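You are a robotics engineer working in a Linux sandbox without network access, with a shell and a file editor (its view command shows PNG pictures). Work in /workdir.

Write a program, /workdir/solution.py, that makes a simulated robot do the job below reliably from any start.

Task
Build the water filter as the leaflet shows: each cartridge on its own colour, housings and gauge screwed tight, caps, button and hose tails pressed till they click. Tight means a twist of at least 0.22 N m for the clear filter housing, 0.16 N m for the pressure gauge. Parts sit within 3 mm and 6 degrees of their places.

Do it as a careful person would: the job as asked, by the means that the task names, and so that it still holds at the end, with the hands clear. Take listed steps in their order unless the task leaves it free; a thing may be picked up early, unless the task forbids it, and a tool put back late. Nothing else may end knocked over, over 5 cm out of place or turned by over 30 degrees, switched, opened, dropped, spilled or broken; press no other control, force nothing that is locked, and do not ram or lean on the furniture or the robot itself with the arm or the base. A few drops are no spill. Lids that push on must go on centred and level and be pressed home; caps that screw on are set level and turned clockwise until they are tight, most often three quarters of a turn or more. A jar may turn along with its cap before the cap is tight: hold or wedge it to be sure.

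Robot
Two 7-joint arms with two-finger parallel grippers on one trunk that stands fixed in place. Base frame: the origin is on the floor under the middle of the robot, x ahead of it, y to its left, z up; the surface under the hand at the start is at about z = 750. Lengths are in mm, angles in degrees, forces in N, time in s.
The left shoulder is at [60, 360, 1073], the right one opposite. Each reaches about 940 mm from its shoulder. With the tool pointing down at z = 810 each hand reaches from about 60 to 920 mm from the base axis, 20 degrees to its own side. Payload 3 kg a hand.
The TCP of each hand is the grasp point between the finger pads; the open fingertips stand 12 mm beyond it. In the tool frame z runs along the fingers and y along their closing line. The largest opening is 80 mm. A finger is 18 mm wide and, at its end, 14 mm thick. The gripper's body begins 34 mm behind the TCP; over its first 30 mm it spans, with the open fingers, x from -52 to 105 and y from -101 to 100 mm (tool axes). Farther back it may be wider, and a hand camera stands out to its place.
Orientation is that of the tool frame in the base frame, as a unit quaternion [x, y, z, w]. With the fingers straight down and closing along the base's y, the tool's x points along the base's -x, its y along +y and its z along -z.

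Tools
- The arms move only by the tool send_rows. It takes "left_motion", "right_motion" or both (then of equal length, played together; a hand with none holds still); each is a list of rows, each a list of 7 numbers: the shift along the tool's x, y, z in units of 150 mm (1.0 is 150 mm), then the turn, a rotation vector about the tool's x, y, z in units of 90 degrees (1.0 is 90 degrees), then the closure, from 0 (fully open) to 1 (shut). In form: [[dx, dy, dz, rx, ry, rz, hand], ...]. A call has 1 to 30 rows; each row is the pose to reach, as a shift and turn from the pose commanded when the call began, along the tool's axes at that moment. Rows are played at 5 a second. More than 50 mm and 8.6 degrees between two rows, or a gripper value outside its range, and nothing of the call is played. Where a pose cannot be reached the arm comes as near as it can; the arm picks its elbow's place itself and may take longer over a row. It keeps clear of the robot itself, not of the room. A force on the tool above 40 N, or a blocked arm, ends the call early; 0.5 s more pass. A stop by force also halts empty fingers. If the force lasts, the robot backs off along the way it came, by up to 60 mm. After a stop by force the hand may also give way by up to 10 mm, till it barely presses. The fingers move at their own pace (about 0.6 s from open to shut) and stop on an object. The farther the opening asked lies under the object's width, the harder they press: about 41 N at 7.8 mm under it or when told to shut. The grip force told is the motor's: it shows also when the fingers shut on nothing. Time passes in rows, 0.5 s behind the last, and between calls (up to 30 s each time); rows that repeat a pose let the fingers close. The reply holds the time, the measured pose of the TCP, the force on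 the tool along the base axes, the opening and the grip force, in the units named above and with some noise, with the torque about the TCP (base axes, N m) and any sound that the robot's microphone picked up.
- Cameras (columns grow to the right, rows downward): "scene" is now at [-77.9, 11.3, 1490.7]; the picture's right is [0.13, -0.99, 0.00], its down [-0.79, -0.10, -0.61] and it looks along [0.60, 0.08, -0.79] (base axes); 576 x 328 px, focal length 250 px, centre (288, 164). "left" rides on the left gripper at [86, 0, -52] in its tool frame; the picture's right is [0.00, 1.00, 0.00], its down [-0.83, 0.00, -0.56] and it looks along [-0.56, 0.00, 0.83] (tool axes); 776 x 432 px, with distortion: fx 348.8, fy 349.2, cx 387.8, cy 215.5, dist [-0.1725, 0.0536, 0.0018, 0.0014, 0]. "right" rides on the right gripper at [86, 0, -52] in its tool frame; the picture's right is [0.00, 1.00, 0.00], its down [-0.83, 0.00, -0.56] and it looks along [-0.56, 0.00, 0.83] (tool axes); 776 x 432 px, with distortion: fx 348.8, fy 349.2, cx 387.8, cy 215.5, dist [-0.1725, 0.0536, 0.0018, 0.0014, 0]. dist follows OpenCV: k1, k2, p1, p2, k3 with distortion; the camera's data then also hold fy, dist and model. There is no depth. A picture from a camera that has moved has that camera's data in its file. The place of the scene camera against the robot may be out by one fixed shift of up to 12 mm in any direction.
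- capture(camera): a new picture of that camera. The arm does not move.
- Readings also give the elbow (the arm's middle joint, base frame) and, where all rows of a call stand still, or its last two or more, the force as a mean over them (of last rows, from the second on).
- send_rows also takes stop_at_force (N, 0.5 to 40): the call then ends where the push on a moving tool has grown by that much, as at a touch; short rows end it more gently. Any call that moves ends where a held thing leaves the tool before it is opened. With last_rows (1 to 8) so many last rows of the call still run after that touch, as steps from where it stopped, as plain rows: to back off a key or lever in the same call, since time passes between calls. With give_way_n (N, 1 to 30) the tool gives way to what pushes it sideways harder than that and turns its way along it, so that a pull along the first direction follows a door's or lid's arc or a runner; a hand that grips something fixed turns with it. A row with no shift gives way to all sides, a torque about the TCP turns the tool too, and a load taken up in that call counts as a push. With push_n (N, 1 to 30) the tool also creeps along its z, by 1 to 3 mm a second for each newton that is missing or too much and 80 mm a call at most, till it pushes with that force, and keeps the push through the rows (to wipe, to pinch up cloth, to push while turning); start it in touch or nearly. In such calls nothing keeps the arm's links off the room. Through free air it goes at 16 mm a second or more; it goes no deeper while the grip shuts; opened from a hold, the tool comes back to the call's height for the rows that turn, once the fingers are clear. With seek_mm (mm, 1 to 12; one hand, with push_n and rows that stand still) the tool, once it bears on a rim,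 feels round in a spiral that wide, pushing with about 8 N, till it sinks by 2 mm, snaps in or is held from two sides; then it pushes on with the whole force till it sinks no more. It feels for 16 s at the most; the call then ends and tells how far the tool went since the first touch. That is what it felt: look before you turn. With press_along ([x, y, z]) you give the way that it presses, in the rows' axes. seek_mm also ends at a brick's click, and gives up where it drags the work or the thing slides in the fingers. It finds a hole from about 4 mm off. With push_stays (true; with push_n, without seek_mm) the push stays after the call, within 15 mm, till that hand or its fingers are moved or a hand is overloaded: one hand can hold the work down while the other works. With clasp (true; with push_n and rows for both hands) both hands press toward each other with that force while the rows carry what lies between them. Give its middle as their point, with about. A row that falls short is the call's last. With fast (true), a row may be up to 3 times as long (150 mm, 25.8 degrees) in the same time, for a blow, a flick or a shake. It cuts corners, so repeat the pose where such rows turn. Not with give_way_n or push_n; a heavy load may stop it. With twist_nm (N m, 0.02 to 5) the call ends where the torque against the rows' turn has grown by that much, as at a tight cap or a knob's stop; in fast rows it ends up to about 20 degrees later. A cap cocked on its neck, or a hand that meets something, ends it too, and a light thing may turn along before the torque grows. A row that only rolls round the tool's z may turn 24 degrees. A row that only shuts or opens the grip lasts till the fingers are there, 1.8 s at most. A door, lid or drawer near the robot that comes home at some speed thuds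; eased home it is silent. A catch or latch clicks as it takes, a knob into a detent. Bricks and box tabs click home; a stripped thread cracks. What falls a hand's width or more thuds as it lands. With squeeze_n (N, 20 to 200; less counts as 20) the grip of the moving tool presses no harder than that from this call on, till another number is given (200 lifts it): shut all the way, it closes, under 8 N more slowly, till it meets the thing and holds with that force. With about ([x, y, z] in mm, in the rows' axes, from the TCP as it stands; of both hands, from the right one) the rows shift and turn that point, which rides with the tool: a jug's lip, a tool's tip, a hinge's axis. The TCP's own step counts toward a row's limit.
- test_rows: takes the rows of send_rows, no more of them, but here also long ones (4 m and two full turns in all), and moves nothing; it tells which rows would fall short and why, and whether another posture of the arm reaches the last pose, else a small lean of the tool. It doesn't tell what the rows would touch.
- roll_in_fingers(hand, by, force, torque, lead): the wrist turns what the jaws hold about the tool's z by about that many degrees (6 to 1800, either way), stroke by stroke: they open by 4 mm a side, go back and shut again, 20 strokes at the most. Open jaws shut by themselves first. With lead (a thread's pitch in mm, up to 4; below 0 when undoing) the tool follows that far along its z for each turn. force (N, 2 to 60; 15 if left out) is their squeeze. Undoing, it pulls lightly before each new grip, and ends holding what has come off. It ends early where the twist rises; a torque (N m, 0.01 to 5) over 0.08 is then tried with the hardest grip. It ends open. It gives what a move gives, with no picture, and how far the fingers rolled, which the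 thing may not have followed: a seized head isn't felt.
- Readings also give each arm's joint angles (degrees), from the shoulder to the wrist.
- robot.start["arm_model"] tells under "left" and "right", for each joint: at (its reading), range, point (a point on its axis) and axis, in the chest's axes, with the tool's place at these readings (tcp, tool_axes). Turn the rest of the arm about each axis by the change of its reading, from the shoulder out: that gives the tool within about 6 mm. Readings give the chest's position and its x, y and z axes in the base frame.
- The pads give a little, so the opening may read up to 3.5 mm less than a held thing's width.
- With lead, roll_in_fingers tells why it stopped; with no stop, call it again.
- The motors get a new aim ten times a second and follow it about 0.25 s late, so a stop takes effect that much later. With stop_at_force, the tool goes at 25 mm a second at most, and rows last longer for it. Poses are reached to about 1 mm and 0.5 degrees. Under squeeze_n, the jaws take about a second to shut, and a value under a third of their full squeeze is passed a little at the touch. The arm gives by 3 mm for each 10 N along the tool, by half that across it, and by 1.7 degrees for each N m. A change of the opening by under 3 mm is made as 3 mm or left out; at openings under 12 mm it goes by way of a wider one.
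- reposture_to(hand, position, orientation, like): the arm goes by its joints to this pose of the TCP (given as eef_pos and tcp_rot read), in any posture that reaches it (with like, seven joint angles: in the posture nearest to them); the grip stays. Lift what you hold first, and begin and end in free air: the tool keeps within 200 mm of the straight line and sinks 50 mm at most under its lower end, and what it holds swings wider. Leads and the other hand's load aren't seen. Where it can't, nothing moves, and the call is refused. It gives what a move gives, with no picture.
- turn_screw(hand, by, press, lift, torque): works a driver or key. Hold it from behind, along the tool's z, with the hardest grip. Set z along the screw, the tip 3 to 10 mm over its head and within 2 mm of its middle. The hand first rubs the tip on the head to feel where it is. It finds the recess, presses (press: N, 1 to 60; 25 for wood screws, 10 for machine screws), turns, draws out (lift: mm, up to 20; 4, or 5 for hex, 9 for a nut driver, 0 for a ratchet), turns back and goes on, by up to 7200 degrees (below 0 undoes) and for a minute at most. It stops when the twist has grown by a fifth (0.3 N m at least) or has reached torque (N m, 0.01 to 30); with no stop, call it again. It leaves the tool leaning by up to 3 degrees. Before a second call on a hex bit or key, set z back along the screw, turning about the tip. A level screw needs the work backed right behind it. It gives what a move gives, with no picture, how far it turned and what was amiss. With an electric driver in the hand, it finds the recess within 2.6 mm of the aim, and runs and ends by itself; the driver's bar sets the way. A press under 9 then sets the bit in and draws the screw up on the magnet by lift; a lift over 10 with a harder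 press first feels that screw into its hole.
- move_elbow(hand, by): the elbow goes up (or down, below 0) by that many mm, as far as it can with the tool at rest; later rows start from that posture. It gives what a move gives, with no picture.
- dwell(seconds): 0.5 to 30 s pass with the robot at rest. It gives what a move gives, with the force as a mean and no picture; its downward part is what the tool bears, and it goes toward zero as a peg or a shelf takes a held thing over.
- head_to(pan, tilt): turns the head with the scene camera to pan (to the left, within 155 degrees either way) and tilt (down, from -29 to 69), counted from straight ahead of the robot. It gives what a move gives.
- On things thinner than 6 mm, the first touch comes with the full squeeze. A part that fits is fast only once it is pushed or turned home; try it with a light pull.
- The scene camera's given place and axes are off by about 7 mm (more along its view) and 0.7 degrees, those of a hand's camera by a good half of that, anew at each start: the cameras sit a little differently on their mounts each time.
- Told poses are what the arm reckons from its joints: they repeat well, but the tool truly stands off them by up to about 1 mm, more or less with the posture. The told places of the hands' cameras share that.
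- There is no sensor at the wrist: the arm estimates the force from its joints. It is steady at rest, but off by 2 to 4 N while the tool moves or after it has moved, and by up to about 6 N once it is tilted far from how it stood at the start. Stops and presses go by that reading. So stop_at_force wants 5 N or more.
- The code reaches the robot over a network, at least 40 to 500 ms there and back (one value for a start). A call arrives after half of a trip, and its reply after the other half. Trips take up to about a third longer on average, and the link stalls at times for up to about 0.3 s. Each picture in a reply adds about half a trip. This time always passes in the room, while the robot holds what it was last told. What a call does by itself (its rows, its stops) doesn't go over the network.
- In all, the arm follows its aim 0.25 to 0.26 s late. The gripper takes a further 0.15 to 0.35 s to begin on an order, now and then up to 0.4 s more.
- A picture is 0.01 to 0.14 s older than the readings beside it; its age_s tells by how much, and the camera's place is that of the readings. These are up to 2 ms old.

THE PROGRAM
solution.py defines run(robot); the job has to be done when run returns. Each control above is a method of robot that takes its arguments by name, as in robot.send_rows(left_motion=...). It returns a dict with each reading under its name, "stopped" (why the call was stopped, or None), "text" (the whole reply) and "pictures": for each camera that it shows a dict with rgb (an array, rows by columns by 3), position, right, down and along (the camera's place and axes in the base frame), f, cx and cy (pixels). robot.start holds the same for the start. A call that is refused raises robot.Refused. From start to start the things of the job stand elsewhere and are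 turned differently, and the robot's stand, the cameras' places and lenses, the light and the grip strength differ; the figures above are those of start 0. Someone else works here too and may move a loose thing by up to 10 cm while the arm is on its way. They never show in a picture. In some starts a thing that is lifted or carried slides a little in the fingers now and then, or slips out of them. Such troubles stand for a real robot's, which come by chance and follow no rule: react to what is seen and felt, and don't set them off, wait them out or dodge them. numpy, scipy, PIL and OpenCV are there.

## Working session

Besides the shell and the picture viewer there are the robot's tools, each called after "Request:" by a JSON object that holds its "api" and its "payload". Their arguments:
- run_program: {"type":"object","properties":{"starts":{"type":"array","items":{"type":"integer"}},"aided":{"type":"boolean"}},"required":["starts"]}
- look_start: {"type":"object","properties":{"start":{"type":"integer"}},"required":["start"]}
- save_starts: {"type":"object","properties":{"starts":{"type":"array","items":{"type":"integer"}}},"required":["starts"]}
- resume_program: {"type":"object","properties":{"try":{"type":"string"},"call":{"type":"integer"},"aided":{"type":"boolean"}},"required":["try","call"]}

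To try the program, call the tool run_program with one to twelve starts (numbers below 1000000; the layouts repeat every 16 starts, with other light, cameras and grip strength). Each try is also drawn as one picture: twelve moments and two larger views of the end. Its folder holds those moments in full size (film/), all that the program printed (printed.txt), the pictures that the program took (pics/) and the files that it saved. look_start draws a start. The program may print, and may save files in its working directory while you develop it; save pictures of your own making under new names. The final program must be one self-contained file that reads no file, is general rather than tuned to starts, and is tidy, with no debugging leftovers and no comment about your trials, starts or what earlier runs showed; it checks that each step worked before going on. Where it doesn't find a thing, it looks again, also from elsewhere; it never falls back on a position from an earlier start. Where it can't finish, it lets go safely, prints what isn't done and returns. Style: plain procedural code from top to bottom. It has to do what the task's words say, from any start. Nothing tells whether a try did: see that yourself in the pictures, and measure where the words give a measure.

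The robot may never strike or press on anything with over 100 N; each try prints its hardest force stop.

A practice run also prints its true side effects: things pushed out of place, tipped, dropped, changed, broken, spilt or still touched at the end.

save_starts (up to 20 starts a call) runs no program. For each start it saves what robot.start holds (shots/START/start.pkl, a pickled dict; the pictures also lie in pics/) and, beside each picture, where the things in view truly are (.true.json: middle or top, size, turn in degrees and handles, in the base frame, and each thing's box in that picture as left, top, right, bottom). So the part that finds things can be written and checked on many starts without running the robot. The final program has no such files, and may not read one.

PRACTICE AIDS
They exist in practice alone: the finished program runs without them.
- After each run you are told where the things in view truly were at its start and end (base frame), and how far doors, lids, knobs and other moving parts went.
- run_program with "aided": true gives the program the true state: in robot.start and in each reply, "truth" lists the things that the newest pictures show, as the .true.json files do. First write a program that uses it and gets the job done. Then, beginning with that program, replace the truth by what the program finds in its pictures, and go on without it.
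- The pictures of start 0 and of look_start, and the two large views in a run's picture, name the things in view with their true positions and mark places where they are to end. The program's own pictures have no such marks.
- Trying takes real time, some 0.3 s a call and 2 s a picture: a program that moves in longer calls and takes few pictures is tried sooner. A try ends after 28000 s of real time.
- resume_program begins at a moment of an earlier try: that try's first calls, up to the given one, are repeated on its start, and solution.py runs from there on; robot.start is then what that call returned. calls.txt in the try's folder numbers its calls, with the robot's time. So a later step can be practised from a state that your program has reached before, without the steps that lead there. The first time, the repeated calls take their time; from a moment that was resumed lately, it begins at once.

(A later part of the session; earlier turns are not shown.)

View /workdir/v/a.png

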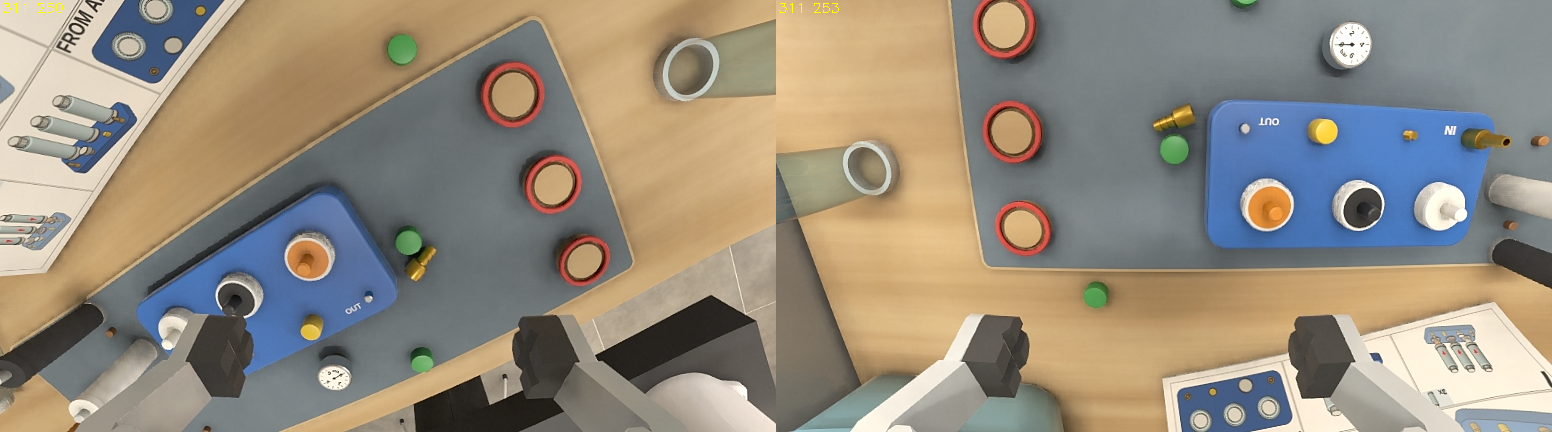

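```bash
cd /workdir && ls && wc -l src/*.py && cat src/dev.py
```

```text
__pycache__
dev0.py
e1.py
e2.py
e2h.py
e3.py
e4.py
e5.py
e6.py
e7.py
e8.py
e9.py
final.sh
final_031.py
ld.py
lg.sh
lint.py
mk.sh
mont.py
ov.py
p1.py
p2.py
p3.py
p4.py
pics
pm.py
pm2.py
rep.sh
runs
shots
sol.py
solution.py
src
src_018
src_020
src_021
src_024
src_026
src_027
src_028
src_029
src_030
src_031
st.py
start0
sub.py
t1.py
t10.py
t11.py
t12.py
t13.py
t14.py
t15.py
t16.py
t17.py
t18.py
t19.py
t2.py
t20.py
t21.py
t22.py
t23.py
t24.py
t25.py
t26.py
t27.py
t28.py
t3.py
t30.py
t31.py
t32.py
t33.py
t34.py
t35.py
t36.py
t37.py
t38.py
t39.py
t4.py
t40.py
t41.py
t42.py
t43.py
t44.py
t45.py
t46.py
t47.py
t5.py
t50.py
t51.py
t52.py
t53.py
t54.py
t55.py
t56.py
t57.py
t58.py
t59.py
t6.py
t60.py
t61.py
t62.py
t63.py
t64.py
t65.py
t66.py
t67.py
t68.py
t69.py
t7.py
t70.py
t71.py
t8.py
t9.py
v
    68 src/a_head.py
    63 src/b_kin.py
   132 src/c_move.py
   160 src/d_cam.py
   119 src/dev.py
   157 src/e_model.py
   152 src/f_fit.py
   186 src/g_find.py
   158 src/h_clear.py
   208 src/i_look.py
   291 src/j_take.py
   285 src/k_mount.py
   109 src/l_run.py
  2088 total

# ---- development helpers (not in the final file)
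import time, pickle, os, traceback
DEV = dict(n=0, log=None, pics=[], t0=time.time(), truth=[], cpu=0)
def say(*a):
    if DEV["log"] is None: DEV["log"] = open("log.txt", "w")
    print(*[np.round(x, 1).tolist() if isinstance(x, np.ndarray) else round(float(x), 2) if isinstance(x, float) else x for x in a], file=DEV["log"], flush=True)
def trace_call(name, arguments, r):
    DEV["n"] += 1
    if name == "capture":
        h = arguments["camera"]; DEV["truth"] = r.get("truth") or []
        pic = dict(r["pictures"][h]); pic["rgb"] = cv2.imencode(".png", pic["rgb"], [cv2.IMWRITE_PNG_COMPRESSION, 1])[1]
        os.makedirs("cap", exist_ok=True)
        pickle.dump(dict(n=DEV["n"], cam=h, pic=pic, truth=r.get("truth"), r={k: v for k, v in S["reading"].items() if k not in ("pictures", "text", "truth", "arm_model")},
                         S={k: S.get(k) for k in ("things", "base", "fix", "gain", "mount", "leaflet", "fixtures", "gap", "arms", "chest", "step", "lost", "failed")}), open(f"cap/{DEV['n']}.pkl", "wb"))
        say(f"#{DEV['n']} capture {h}"); return
    extra = [l for l in r["text"].split("\n") if not l.startswith(("left_", "right_", "clock", "chest", "head", "right joints", "left joints", "stops so far", "stopped in row"))]
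    hs = [h for h in HANDS if arguments.get("hand") == h or h + "_motion" in arguments]
    opt = {k: v for k, v in arguments.items() if k not in ("left_motion", "right_motion", "hand", "position", "orientation", "like")}
    s = f"#{DEV['n']} {name[:3]} t={r.get('clock')} rt={time.time()-DEV['t0']:.0f} " + " ".join(f"{k[:5]}={v}" for k, v in opt.items())
    for h in hs:
        if h + "_eef_pos" in r: s += f" {h[0].upper()}{len(arguments.get(h+'_motion',''))} {r[h+'_eef_pos']} F{r[h+'_force']} T{r[h+'_ft_torque'][2]} o{r[h+'_opening']} q3={r[h+'_joint angles'][2]:.0f} q7={r[h+'_joint angles'][6]:.0f}"
    say(s.replace(", ", " "), "STOP " + r["stopped"].replace("the commanded pose", "cp").replace("the force on the tool", "F").replace(" (the readings are from after the stop)", "").replace("stopped in ", "")[:110] if r["stopped"] else "", *extra)
TRUE_NAMES = {"base": "filter base", "ring": "sealing ring", "white": "white sed", "black": "black carbon", "orange": "orange resin", "tail": "hose tail", "button": "button", "gauge": "gauge", "cap": "end cap", "housing": "housing"}
def true_error(thing):
    c = [t for t in DEV["truth"] if TRUE_NAMES.get(thing["kind"], "?") in t["name"]]
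    if not c: return ""
    m = thing["p"] + thing["rot"][:, 2] * {"base": 33, "gauge": 14.5, "cap": 7, "button": 8.5}.get(thing["kind"], height_of(thing["kind"]) / 2)
    t = min(c, key=lambda t: np.linalg.norm(m - t["centre"]))
    return f"ERR{(m - t['centre']).round(1).tolist()} tilt {tilt_of(thing):.0f}/{t.get('tilt')}".replace(", ", " ")
def note_fit(thing, before, tries):
    say("  fit", thing["kind"], thing["on"] or "", f"{thing['score']:.2f}/{thing['evidence']:.0f}", "moved", thing["p"] - before[0], f"{angle_between(thing['rot'][:,2], before[1][:,2]):.1f}d",
        *([f"{t['evidence']:.0f}" for t in tries] if len(tries) > 1 else []), true_error(thing))
def note_stock():
    say("STOCK", "; ".join(f"{t['kind']}{middle(t).round().astype(int).tolist()}t{tilt_of(t):.0f}s{t.get('score',0):.2f}".replace(", ", " ") for t in S["things"] if not t["on"] and t["kind"] != "pin"),
        "MISSING", {k: n - len(things_of(k)) for k, n in WANTED.items() if n != len(things_of(k))})
def note_height(part):
    say("  height", part["kind"], foot_height(part), "aside", part["p"] - seat_line()[0] - seat_line()[1] * foot_height(part), "clicked", S["clicked"])
def note_plan(plan):
    kind, place = S["step"]
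    say(f"PLAN #{DEV['n']} t={S['reading']['clock']} {kind}>{place}:", plan["hand"], plan["use"], plan["part"]["kind"], middle(plan["part"]).round(), f"tilt {tilt_of(plan['part']):.0f} cost {plan['cost']:.0f}", "mount" if plan["mount"] else "STAGE")
def note_trouble(error):
    say(f"TROUBLE #{DEV['n']}", error)
_run = run
ONLY = {}
HANG = ()
_let_go = let_go
def let_go(hand):
    if DEV.get("hang") and held(hand)["kind"] == "ring" and S["step"][0] == "ring" and seat_taken():
        DEV["hang"] += 1; p, rot = aimed_pose(hand)
        move(hand, p + UP * 2.5, rot); move(hand, p + UP * 2.5 + rot @ heading(DEV["hang"] * 100.0) * (3.0 + DEV["hang"] % 3), rot); say("HANG")
    _let_go(hand)
def run(robot):
    cv2.setNumThreads(1)
    pickle.dump({k: v for k, v in robot.start.items() if k not in ("text", "pictures")}, open("start.pkl", "wb"))
    k = int(os.getcwd().split("start")[-1].split("_")[0]) if "start" in os.getcwd() else -1
    DEV["hang"] = int(k in HANG)
    if k in ONLY: STEPS[:] = [s for s in STEPS if any(s[0] == w or (w == "cart" and s[0] in COLOURS) for w in ONLY[k].split())]
    try: _run(robot)
    except Exception: say("CRASH", traceback.format_exc()); print("CRASH")
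    if "room" in S: pickle.dump({k: S[k] for k in ("room", "floor")}, open("maps.pkl", "wb"))
    say("END", S["reading"]["clock"], "cpu", time.process_time())
LEAN = {}
PROBE = ()
def start_number(): return int(os.getcwd().split("start")[-1].split("_")[0]) if "start" in os.getcwd() else -1
_leaned, _best_grasp, _set_down, _install = leaned, best_grasp, set_down, install
def leaned(part, ways):
    least = LEAN.get(start_number(), -1) if not part.get("tested") else -1
    return [way for way in _leaned(part, ways) if angle_between(way[5][:, 2], -UP) > least]
def best_grasp(part, afterwards, leaning=False):
    if start_number() in LEAN and not part.get("tested") and not leaning:
        plan = _best_grasp(part, {}, True)
        if plan and plan["cost"] < BLOCKED: return dict(plan, cost=plan["cost"] / 100)
    return _best_grasp(part, afterwards, leaning)
def set_down(hand, for_both=False):
    held(hand)["tested"] = True; _set_down(hand, for_both)
def install(kind):
    if start_number() not in PROBE: return _install(kind)
    if kind != "button": return
    for xy in [(343, 464), (371, 400), (300, 470), (280, 530), (260, 440), (340, -460), (370, -410), (290, -500), (850, 420), (860, -330), (900, 480)]:
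        for k, tilt, b in (("cap", 0, 0), ("tail", 100, 70)):
            part = resting(k, np.array(xy, float), tilt, b, S["floor"][cell_of(np.array(xy, float))]); part["p"][2] += 4
            plan = best_grasp(part, {}); h = plan["hand"]
            say("PROBE", xy, k, h, plan["use"], plan["leaning"], plan["cost"], plan["rot"][:, 2] * 100)
            if plan["cost"] >= BLOCKED: continue
            try:
                park(OTHER[h]); S["gap"][h] = plan["gap"]; travel(h, plan["p"] - plan["rot"][:, 2] * HOVER, plan["rot"])
                feel_to(h, plan["p"], plan["rot"]); say("PROBE arrived", arrived(h, plan["p"], plan["rot"]))
                p, rot = aimed_pose(h); pull_free(h, line((p, rot), (p + UP * 20, rot), 5))
                travel(h, np.array([480, 250 * SIDE[h], 1000]), DOWN)
            except Trouble as e: say("PROBE TROUBLE", e)


TOSS = (310, 311, 312, 313, 314, 315)
_mount, _note_trouble, _install2 = mount, note_trouble, install
def mount(hand):
    k, done = start_number(), DEV.setdefault("drops", {})
    if k not in TOSS or S["step"] in done: return _mount(hand)
    done[S["step"]] = 1; dice = np.random.default_rng(k * 100 + len(done))
    part, plan = held(hand), mounting(hand)
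    if dice.random() > 0.6 or plan["cost"] >= BLOCKED: return _mount(hand)
    park(OTHER[hand]); kind = part["kind"]
    p, rot = over_seat(part["local"], SEATS[kind][2], plan["rot"]); p = p + heading(dice.uniform(0, 360)) * dice.uniform(10, 70)
    travel(hand, p, rot); say("DROP", S["step"], tool_pose(hand)[0] - seat_line()[0])
    gap = part["width"] + 12
    send_rows(hand, [((0, 0, 0), (0, 0, 0), gap)] * 2); send_rows(hand, [((0, 0, -20), (0, 0, 0), gap), ((0, 0, -30), (0, 0, 0), 0)] + [((0, 0, -30), (0, 0, 0), 0)] * 3)
    raise Trouble(f"the {kind} has slipped")
def note_trouble(error):
    _note_trouble(error)
    if start_number() in TOSS and S["failures"] > 5: raise Trouble("given up")
def install(kind):
    if start_number() not in TOSS: return _install2(kind)
    place = S["step"][1]
    if kind == "housing" and place != "black" or kind in ("cap", "housing") and not any(t["on"] for t in things_of(place)): return
    try: _install2(kind)
    except Trouble as e:
        say("GAVEUP", S["step"], e); print("GAVEUP", S["step"])
        try: free_hands()
        except Trouble: pass
```

```bash
cd /workdir && cat src/g_find.py
```

```text
# ---------------------------------------------------------------- finding things

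WANTED = {"base": 1, "ring": 3, "cap": 3, "orange": 1, "black": 1, "housing": 3, "white": 1,
          "tail": 2, "button": 1, "gauge": 1, "pin": 3}
CELL = 3.0
LEVELS = np.array([761.0, 771.0, 783.0, 840.0, 897.0])
# The ways a thing can rest: the tilt of its axis and the number of headings to try.
RESTS = {"base": [(0, 72)], "ring": [(0, 1)], "pin": [(0, 1)], "cap": [(0, 1), (90, 6)], "button": [(0, 1), (90, 6)],
         "tail": [(100, 18), (0, 1)], "gauge": [(0, 1), (57, 12), (90, 12), (180, 1)], "housing": [(90, 60), (0, 1)],
         **{colour: [(0, 1), (90, 36)] for colour in COLOURS}}


def cells(low, high):
    """A grid over the bench between two corners."""
    return np.stack(np.meshgrid(np.arange(low[0], high[0], CELL), np.arange(low[1], high[1], CELL), indexing="ij"), -1)


def at_level(xy, z):
    return np.concatenate([xy, np.full(np.shape(xy)[:-1] + (1,), z)], -1)


def covered(view, level):
    """Where the picture shows the fingers or a known thing, the base's slab aside if it is under this level."""
    mask = np.zeros(view["rgb"].shape[:2], np.uint8)
    tubes, boxes = ([solid for solid in some if solid[0] != "blue" or level < MAT_Z + SLAB] for some in screens(view, located()))
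    shapes = [p + np.stack(np.meshgrid(*np.linspace(low, high, 5).T), -1).reshape(-1, 3) @ rot.T
              for _, p, rot, low, high in boxes]
    for _, foot, axis, _, outer, length in tubes:
        rim = foot + outer * heading(np.arange(0, 360, 30)) @ frame(axis, [0.6, 0.7, 0.1]).T
        shapes.append(np.concatenate([rim, rim + axis * length]))
    for points in shapes:
        px = project(view, points)
        if in_picture(view, px, -60).any():
            cv2.fillConvexPoly(mask, cv2.convexHull(px[in_picture(view, px, -200)].astype(np.int32)), 1)
    return mask


def votes(views, xy, colour, level):
    """For each cell, how well the pictures agree that this colour is there at this height."""
    total, count = np.zeros((2,) + xy.shape[:2], np.float32)
    for view in views:
        px = project(view, at_level(xy, level))
        seen = in_picture(view, px) & (sample(covered(view, level), px) == 0)
        tints = tints_at(view, px[seen])
        total[seen] += likeness(tints, TINTS[colour]) + (likeness(tints, TINTS["olive"]) if colour == "clear" else 0)
        count[seen] += 1
    return total / np.maximum(count, min(len(views), 2))


def resting(kind, xy, tilt, bearing, floor=MAT_Z):
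    thing = new_thing(kind, np.zeros(3), turn(UP, bearing) @ turn([0, 1, 0], tilt))
    thing["p"] += np.r_[xy - middle(thing)[:2], floor + 7 * (kind == "ring") - lowest(thing)]
    return thing


def stencils(thing):
    """The thing's colours as seen from above, each with its level, as kernels: above 0 inside, below 0 round about."""
    lying_housing = thing["kind"] == "housing" and thing["rot"][2, 2] < 0.5
    tubes, boxes = solids([thing], lying_housing)
    half = int((165 if boxes else height_of(thing["kind"]) / 2 + 40) / CELL) * CELL
    grid = cells((-half, -half), (half + 1, half + 1))
    met, far = cast(np.array([0.1, 0.1, 2e4]), at_level(grid, MAT_Z).reshape(-1, 3), tubes, boxes)
    met, top = met.reshape(len(grid), -1), 2e4 - far.reshape(len(grid), -1)
    colours = np.array([solid[0] for solid in tubes + boxes] + ["none"])[met]
    for colour in set(colours.ravel()) - {"none", "steel", "hole"}:
        inside = (colours == colour).astype(np.uint8)
        grown = [cv2.dilate(inside, cv2.getStructuringElement(cv2.MORPH_ELLIPSE, (k, k))) for k in (3, 9)]
        band, z = grown[1] - grown[0], np.median(top[inside > 0]) - (22 if lying_housing else 7)
        if inside.sum() > 4:
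            yield colour, LEVELS[np.abs(LEVELS - z).argmin()], inside / inside.sum() - band / band.sum()


def guesses(views, xy, kind, floor):
    """Spot by spot, the likeliest first: the poses from which to fit a thing of this kind."""
    maps, poses, scores = {}, [], []
    for tilt, number in RESTS[kind]:
        kernels = list(stencils(resting(kind, np.zeros(2), tilt, 0)))
        maps.update({(colour, level): votes(views, xy, colour, level + floor - MAT_Z)
                     for colour, level, _ in kernels if (colour, level) not in maps})
        for bearing in np.arange(number) * 360 / number:
            size = len(kernels[0][2])
            spin = cv2.getRotationMatrix2D((size // 2, size // 2), bearing, 1)
            shares = [cv2.filter2D(maps[colour, level], -1, cv2.warpAffine(kernel, spin, (size, size)))
                      for colour, level, kernel in kernels]
            scores.append((np.mean(shares, 0) + np.min(shares, 0)) / 2)
            poses.append((tilt, bearing))
    scores = np.array(scores)
    best = scores.max(0)
    for _, p, rot, low, high in S["leaflet"]:
        local = (at_level(xy, MAT_Z) - p) @ rot
        best[(local[..., 2] < high[2] + 15) & (local[..., 1] > low[1] + 20) & (local[..., 1] < high[1] - 20)] = -1
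    while best.max() > 0.06:
        apart = np.linalg.norm(xy - xy.reshape(-1, 2)[best.argmax()], axis=-1)
        local, spots, starts = scores[:, apart < 10], xy[apart < 10], []
        for tilt, number in RESTS[kind]:
            own = [k for k, pose in enumerate(poses) if pose[0] == tilt]
            first, ways = int(local[own].max(1).argmax()), 2 if number > 12 else 6
            starts += [resting(kind, spots[local[k].argmax()], *poses[k], floor)
                       for k in {own[(first + number * i // ways) % number] for i in range(ways)} if local[k].max() > 0.4 * local.max()]
        yield starts
        best[apart < 18] = -1


def best_views(thing, views):
    """The nearest pictures that have the thing in them."""
    seen = [view for view in views if in_picture(view, project(view, middle(thing)), 12)
            and np.linalg.norm(view["eye"] - middle(thing)) < 650]
    return sorted(seen, key=lambda view: np.linalg.norm(view["eye"] - middle(thing)))[:4]


def inside(thing, point):
    local = (point - middle(thing)) @ thing["rot"]
    if thing["kind"] == "base":
        return abs(local[0]) < HALF_X and abs(local[1]) < HALF_Y and local[2] < -4
    return np.hypot(*local[:2]) < radius_of(thing["kind"]) and abs(local[2]) < height_of(thing["kind"]) / 2 + 2


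def over_base(point):
    return (np.abs((point - S["base"]["p"]) @ S["base"]["rot"])[:2] < (HALF_X + 10, HALF_Y + 10)).all()


def supported(thing, floor):
    """Whether a thing could rest like this. One that shows clearly may lie on something or dip over the bench's edge."""
    if floor > MAT_Z:
        return over_base(middle(thing)) and TABLE_Z < lowest(thing) < floor + 20
    clear = thing["score"] > 0.45
    return TABLE_Z - 5 - clear * height_of(thing["kind"]) / 8 < lowest(thing) < MAT_Z + (16 if clear or thing["kind"] == "ring" else 6)


def overlaps(thing, things):
    return any(inside(other, middle(thing)) or inside(thing, middle(other)) for other in things if other["kind"] != "pin")


def shortfall(kind):
    return max(WANTED[kind] - len(things_of(kind)), 0)


def look_alikes(kind):
    """From afar a tail and the button can be taken for one another, as long as neither is mounted."""
    return ("tail", "button") if kind in ("tail", "button") and not riders(S["base"]) else ()


def candidates(views, xy, kind, floor):
    """Things of this kind, fitted at the likeliest spots and, where a fit nearly holds, close beside it."""
    spread, wanted, tried = (10, 10, 3, 1, 1, 5) if kind == "base" else (8, 8, 5, 15, 15, 15), max(shortfall(kind), 1), []
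    fitted = lambda starts: [fit(thing, best_views(thing, views), spread, reaches=(9, 7, 5, 3, 2))
                             for thing in starts if len(best_views(thing, views)) > 1]
    for _, starts in zip(range(3 * wanted + 5), guesses(views, xy, kind, floor)):
        tried += fitted(starts)
    near_misses = sorted((thing for thing in tried if 0.12 < thing["score"] < 0.42), key=lambda thing: -thing["score"])
    for thing in near_misses[:wanted + 1]:
        tried += fitted([new_thing(kind, thing["p"] + 10 * way, thing["rot"]) for way in heading(bearing_of(thing) + np.arange(0, 360, 90))])
    return tried


def find(views, xy, kind, floor=MAT_Z, doubted=()):
    """Note the missing things of this kind that these pictures show over this grid, the clearest first.
    Look-alikes vie for every spot, however many of each that makes."""
    kinds, taken = (look_alikes(kind) or (kind,)) if shortfall(kind) else (), []
    tried = [thing for one in kinds for thing in candidates(views, xy, one, floor)] + [thing for thing in doubted if thing["kind"] in kinds]
    S["tried"] = tried  #DEV
    for thing in sorted(tried, key=lambda thing: -thing["evidence"]):
        shows = thing["evidence"] > 3 and thing["score"] > (0.33 if thing["evidence"] < 12 else 0.29)
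        if shows and (shortfall(kind) or look_alikes(kind)) and supported(thing, floor) and not overlaps(thing, located()):
            taken.append(thing)
            S["things"].append(thing)
    return taken


def find_leaflet(points):
    """The leaflet on its stand, as the leaning plane on which most of the raised features lie."""
    points, best, dice = points[points[:, 2] > 815], [], np.random.default_rng(0)
    for _ in range(300 * (len(points) > 30)):
        a, b, c = dice.choice(points, 3)
        normal = unit(np.cross(b - a, c - a))
        on = points[np.abs((points - a) @ normal) < 4]
        best = on if len(on) > len(best) and 0.3 < abs(normal[2]) < 0.7 else best
    if len(best) > 25:
        centre = best.mean(0)
        normal = np.linalg.svd(best - centre, full_matrices=False)[2][2]
        axes = frame(normal * np.sign(normal[2]), UP)
        left, right = np.percentile((best - centre) @ axes[:, 1], [2, 98])
        foot, across = (TABLE_Z - centre[2]) / axes[2, 0], (left + right) / 2
        S["leaflet"] = [("leaflet", centre, axes, [foot, across - 250, -5], [foot + 310, across + 250, 8])]
```

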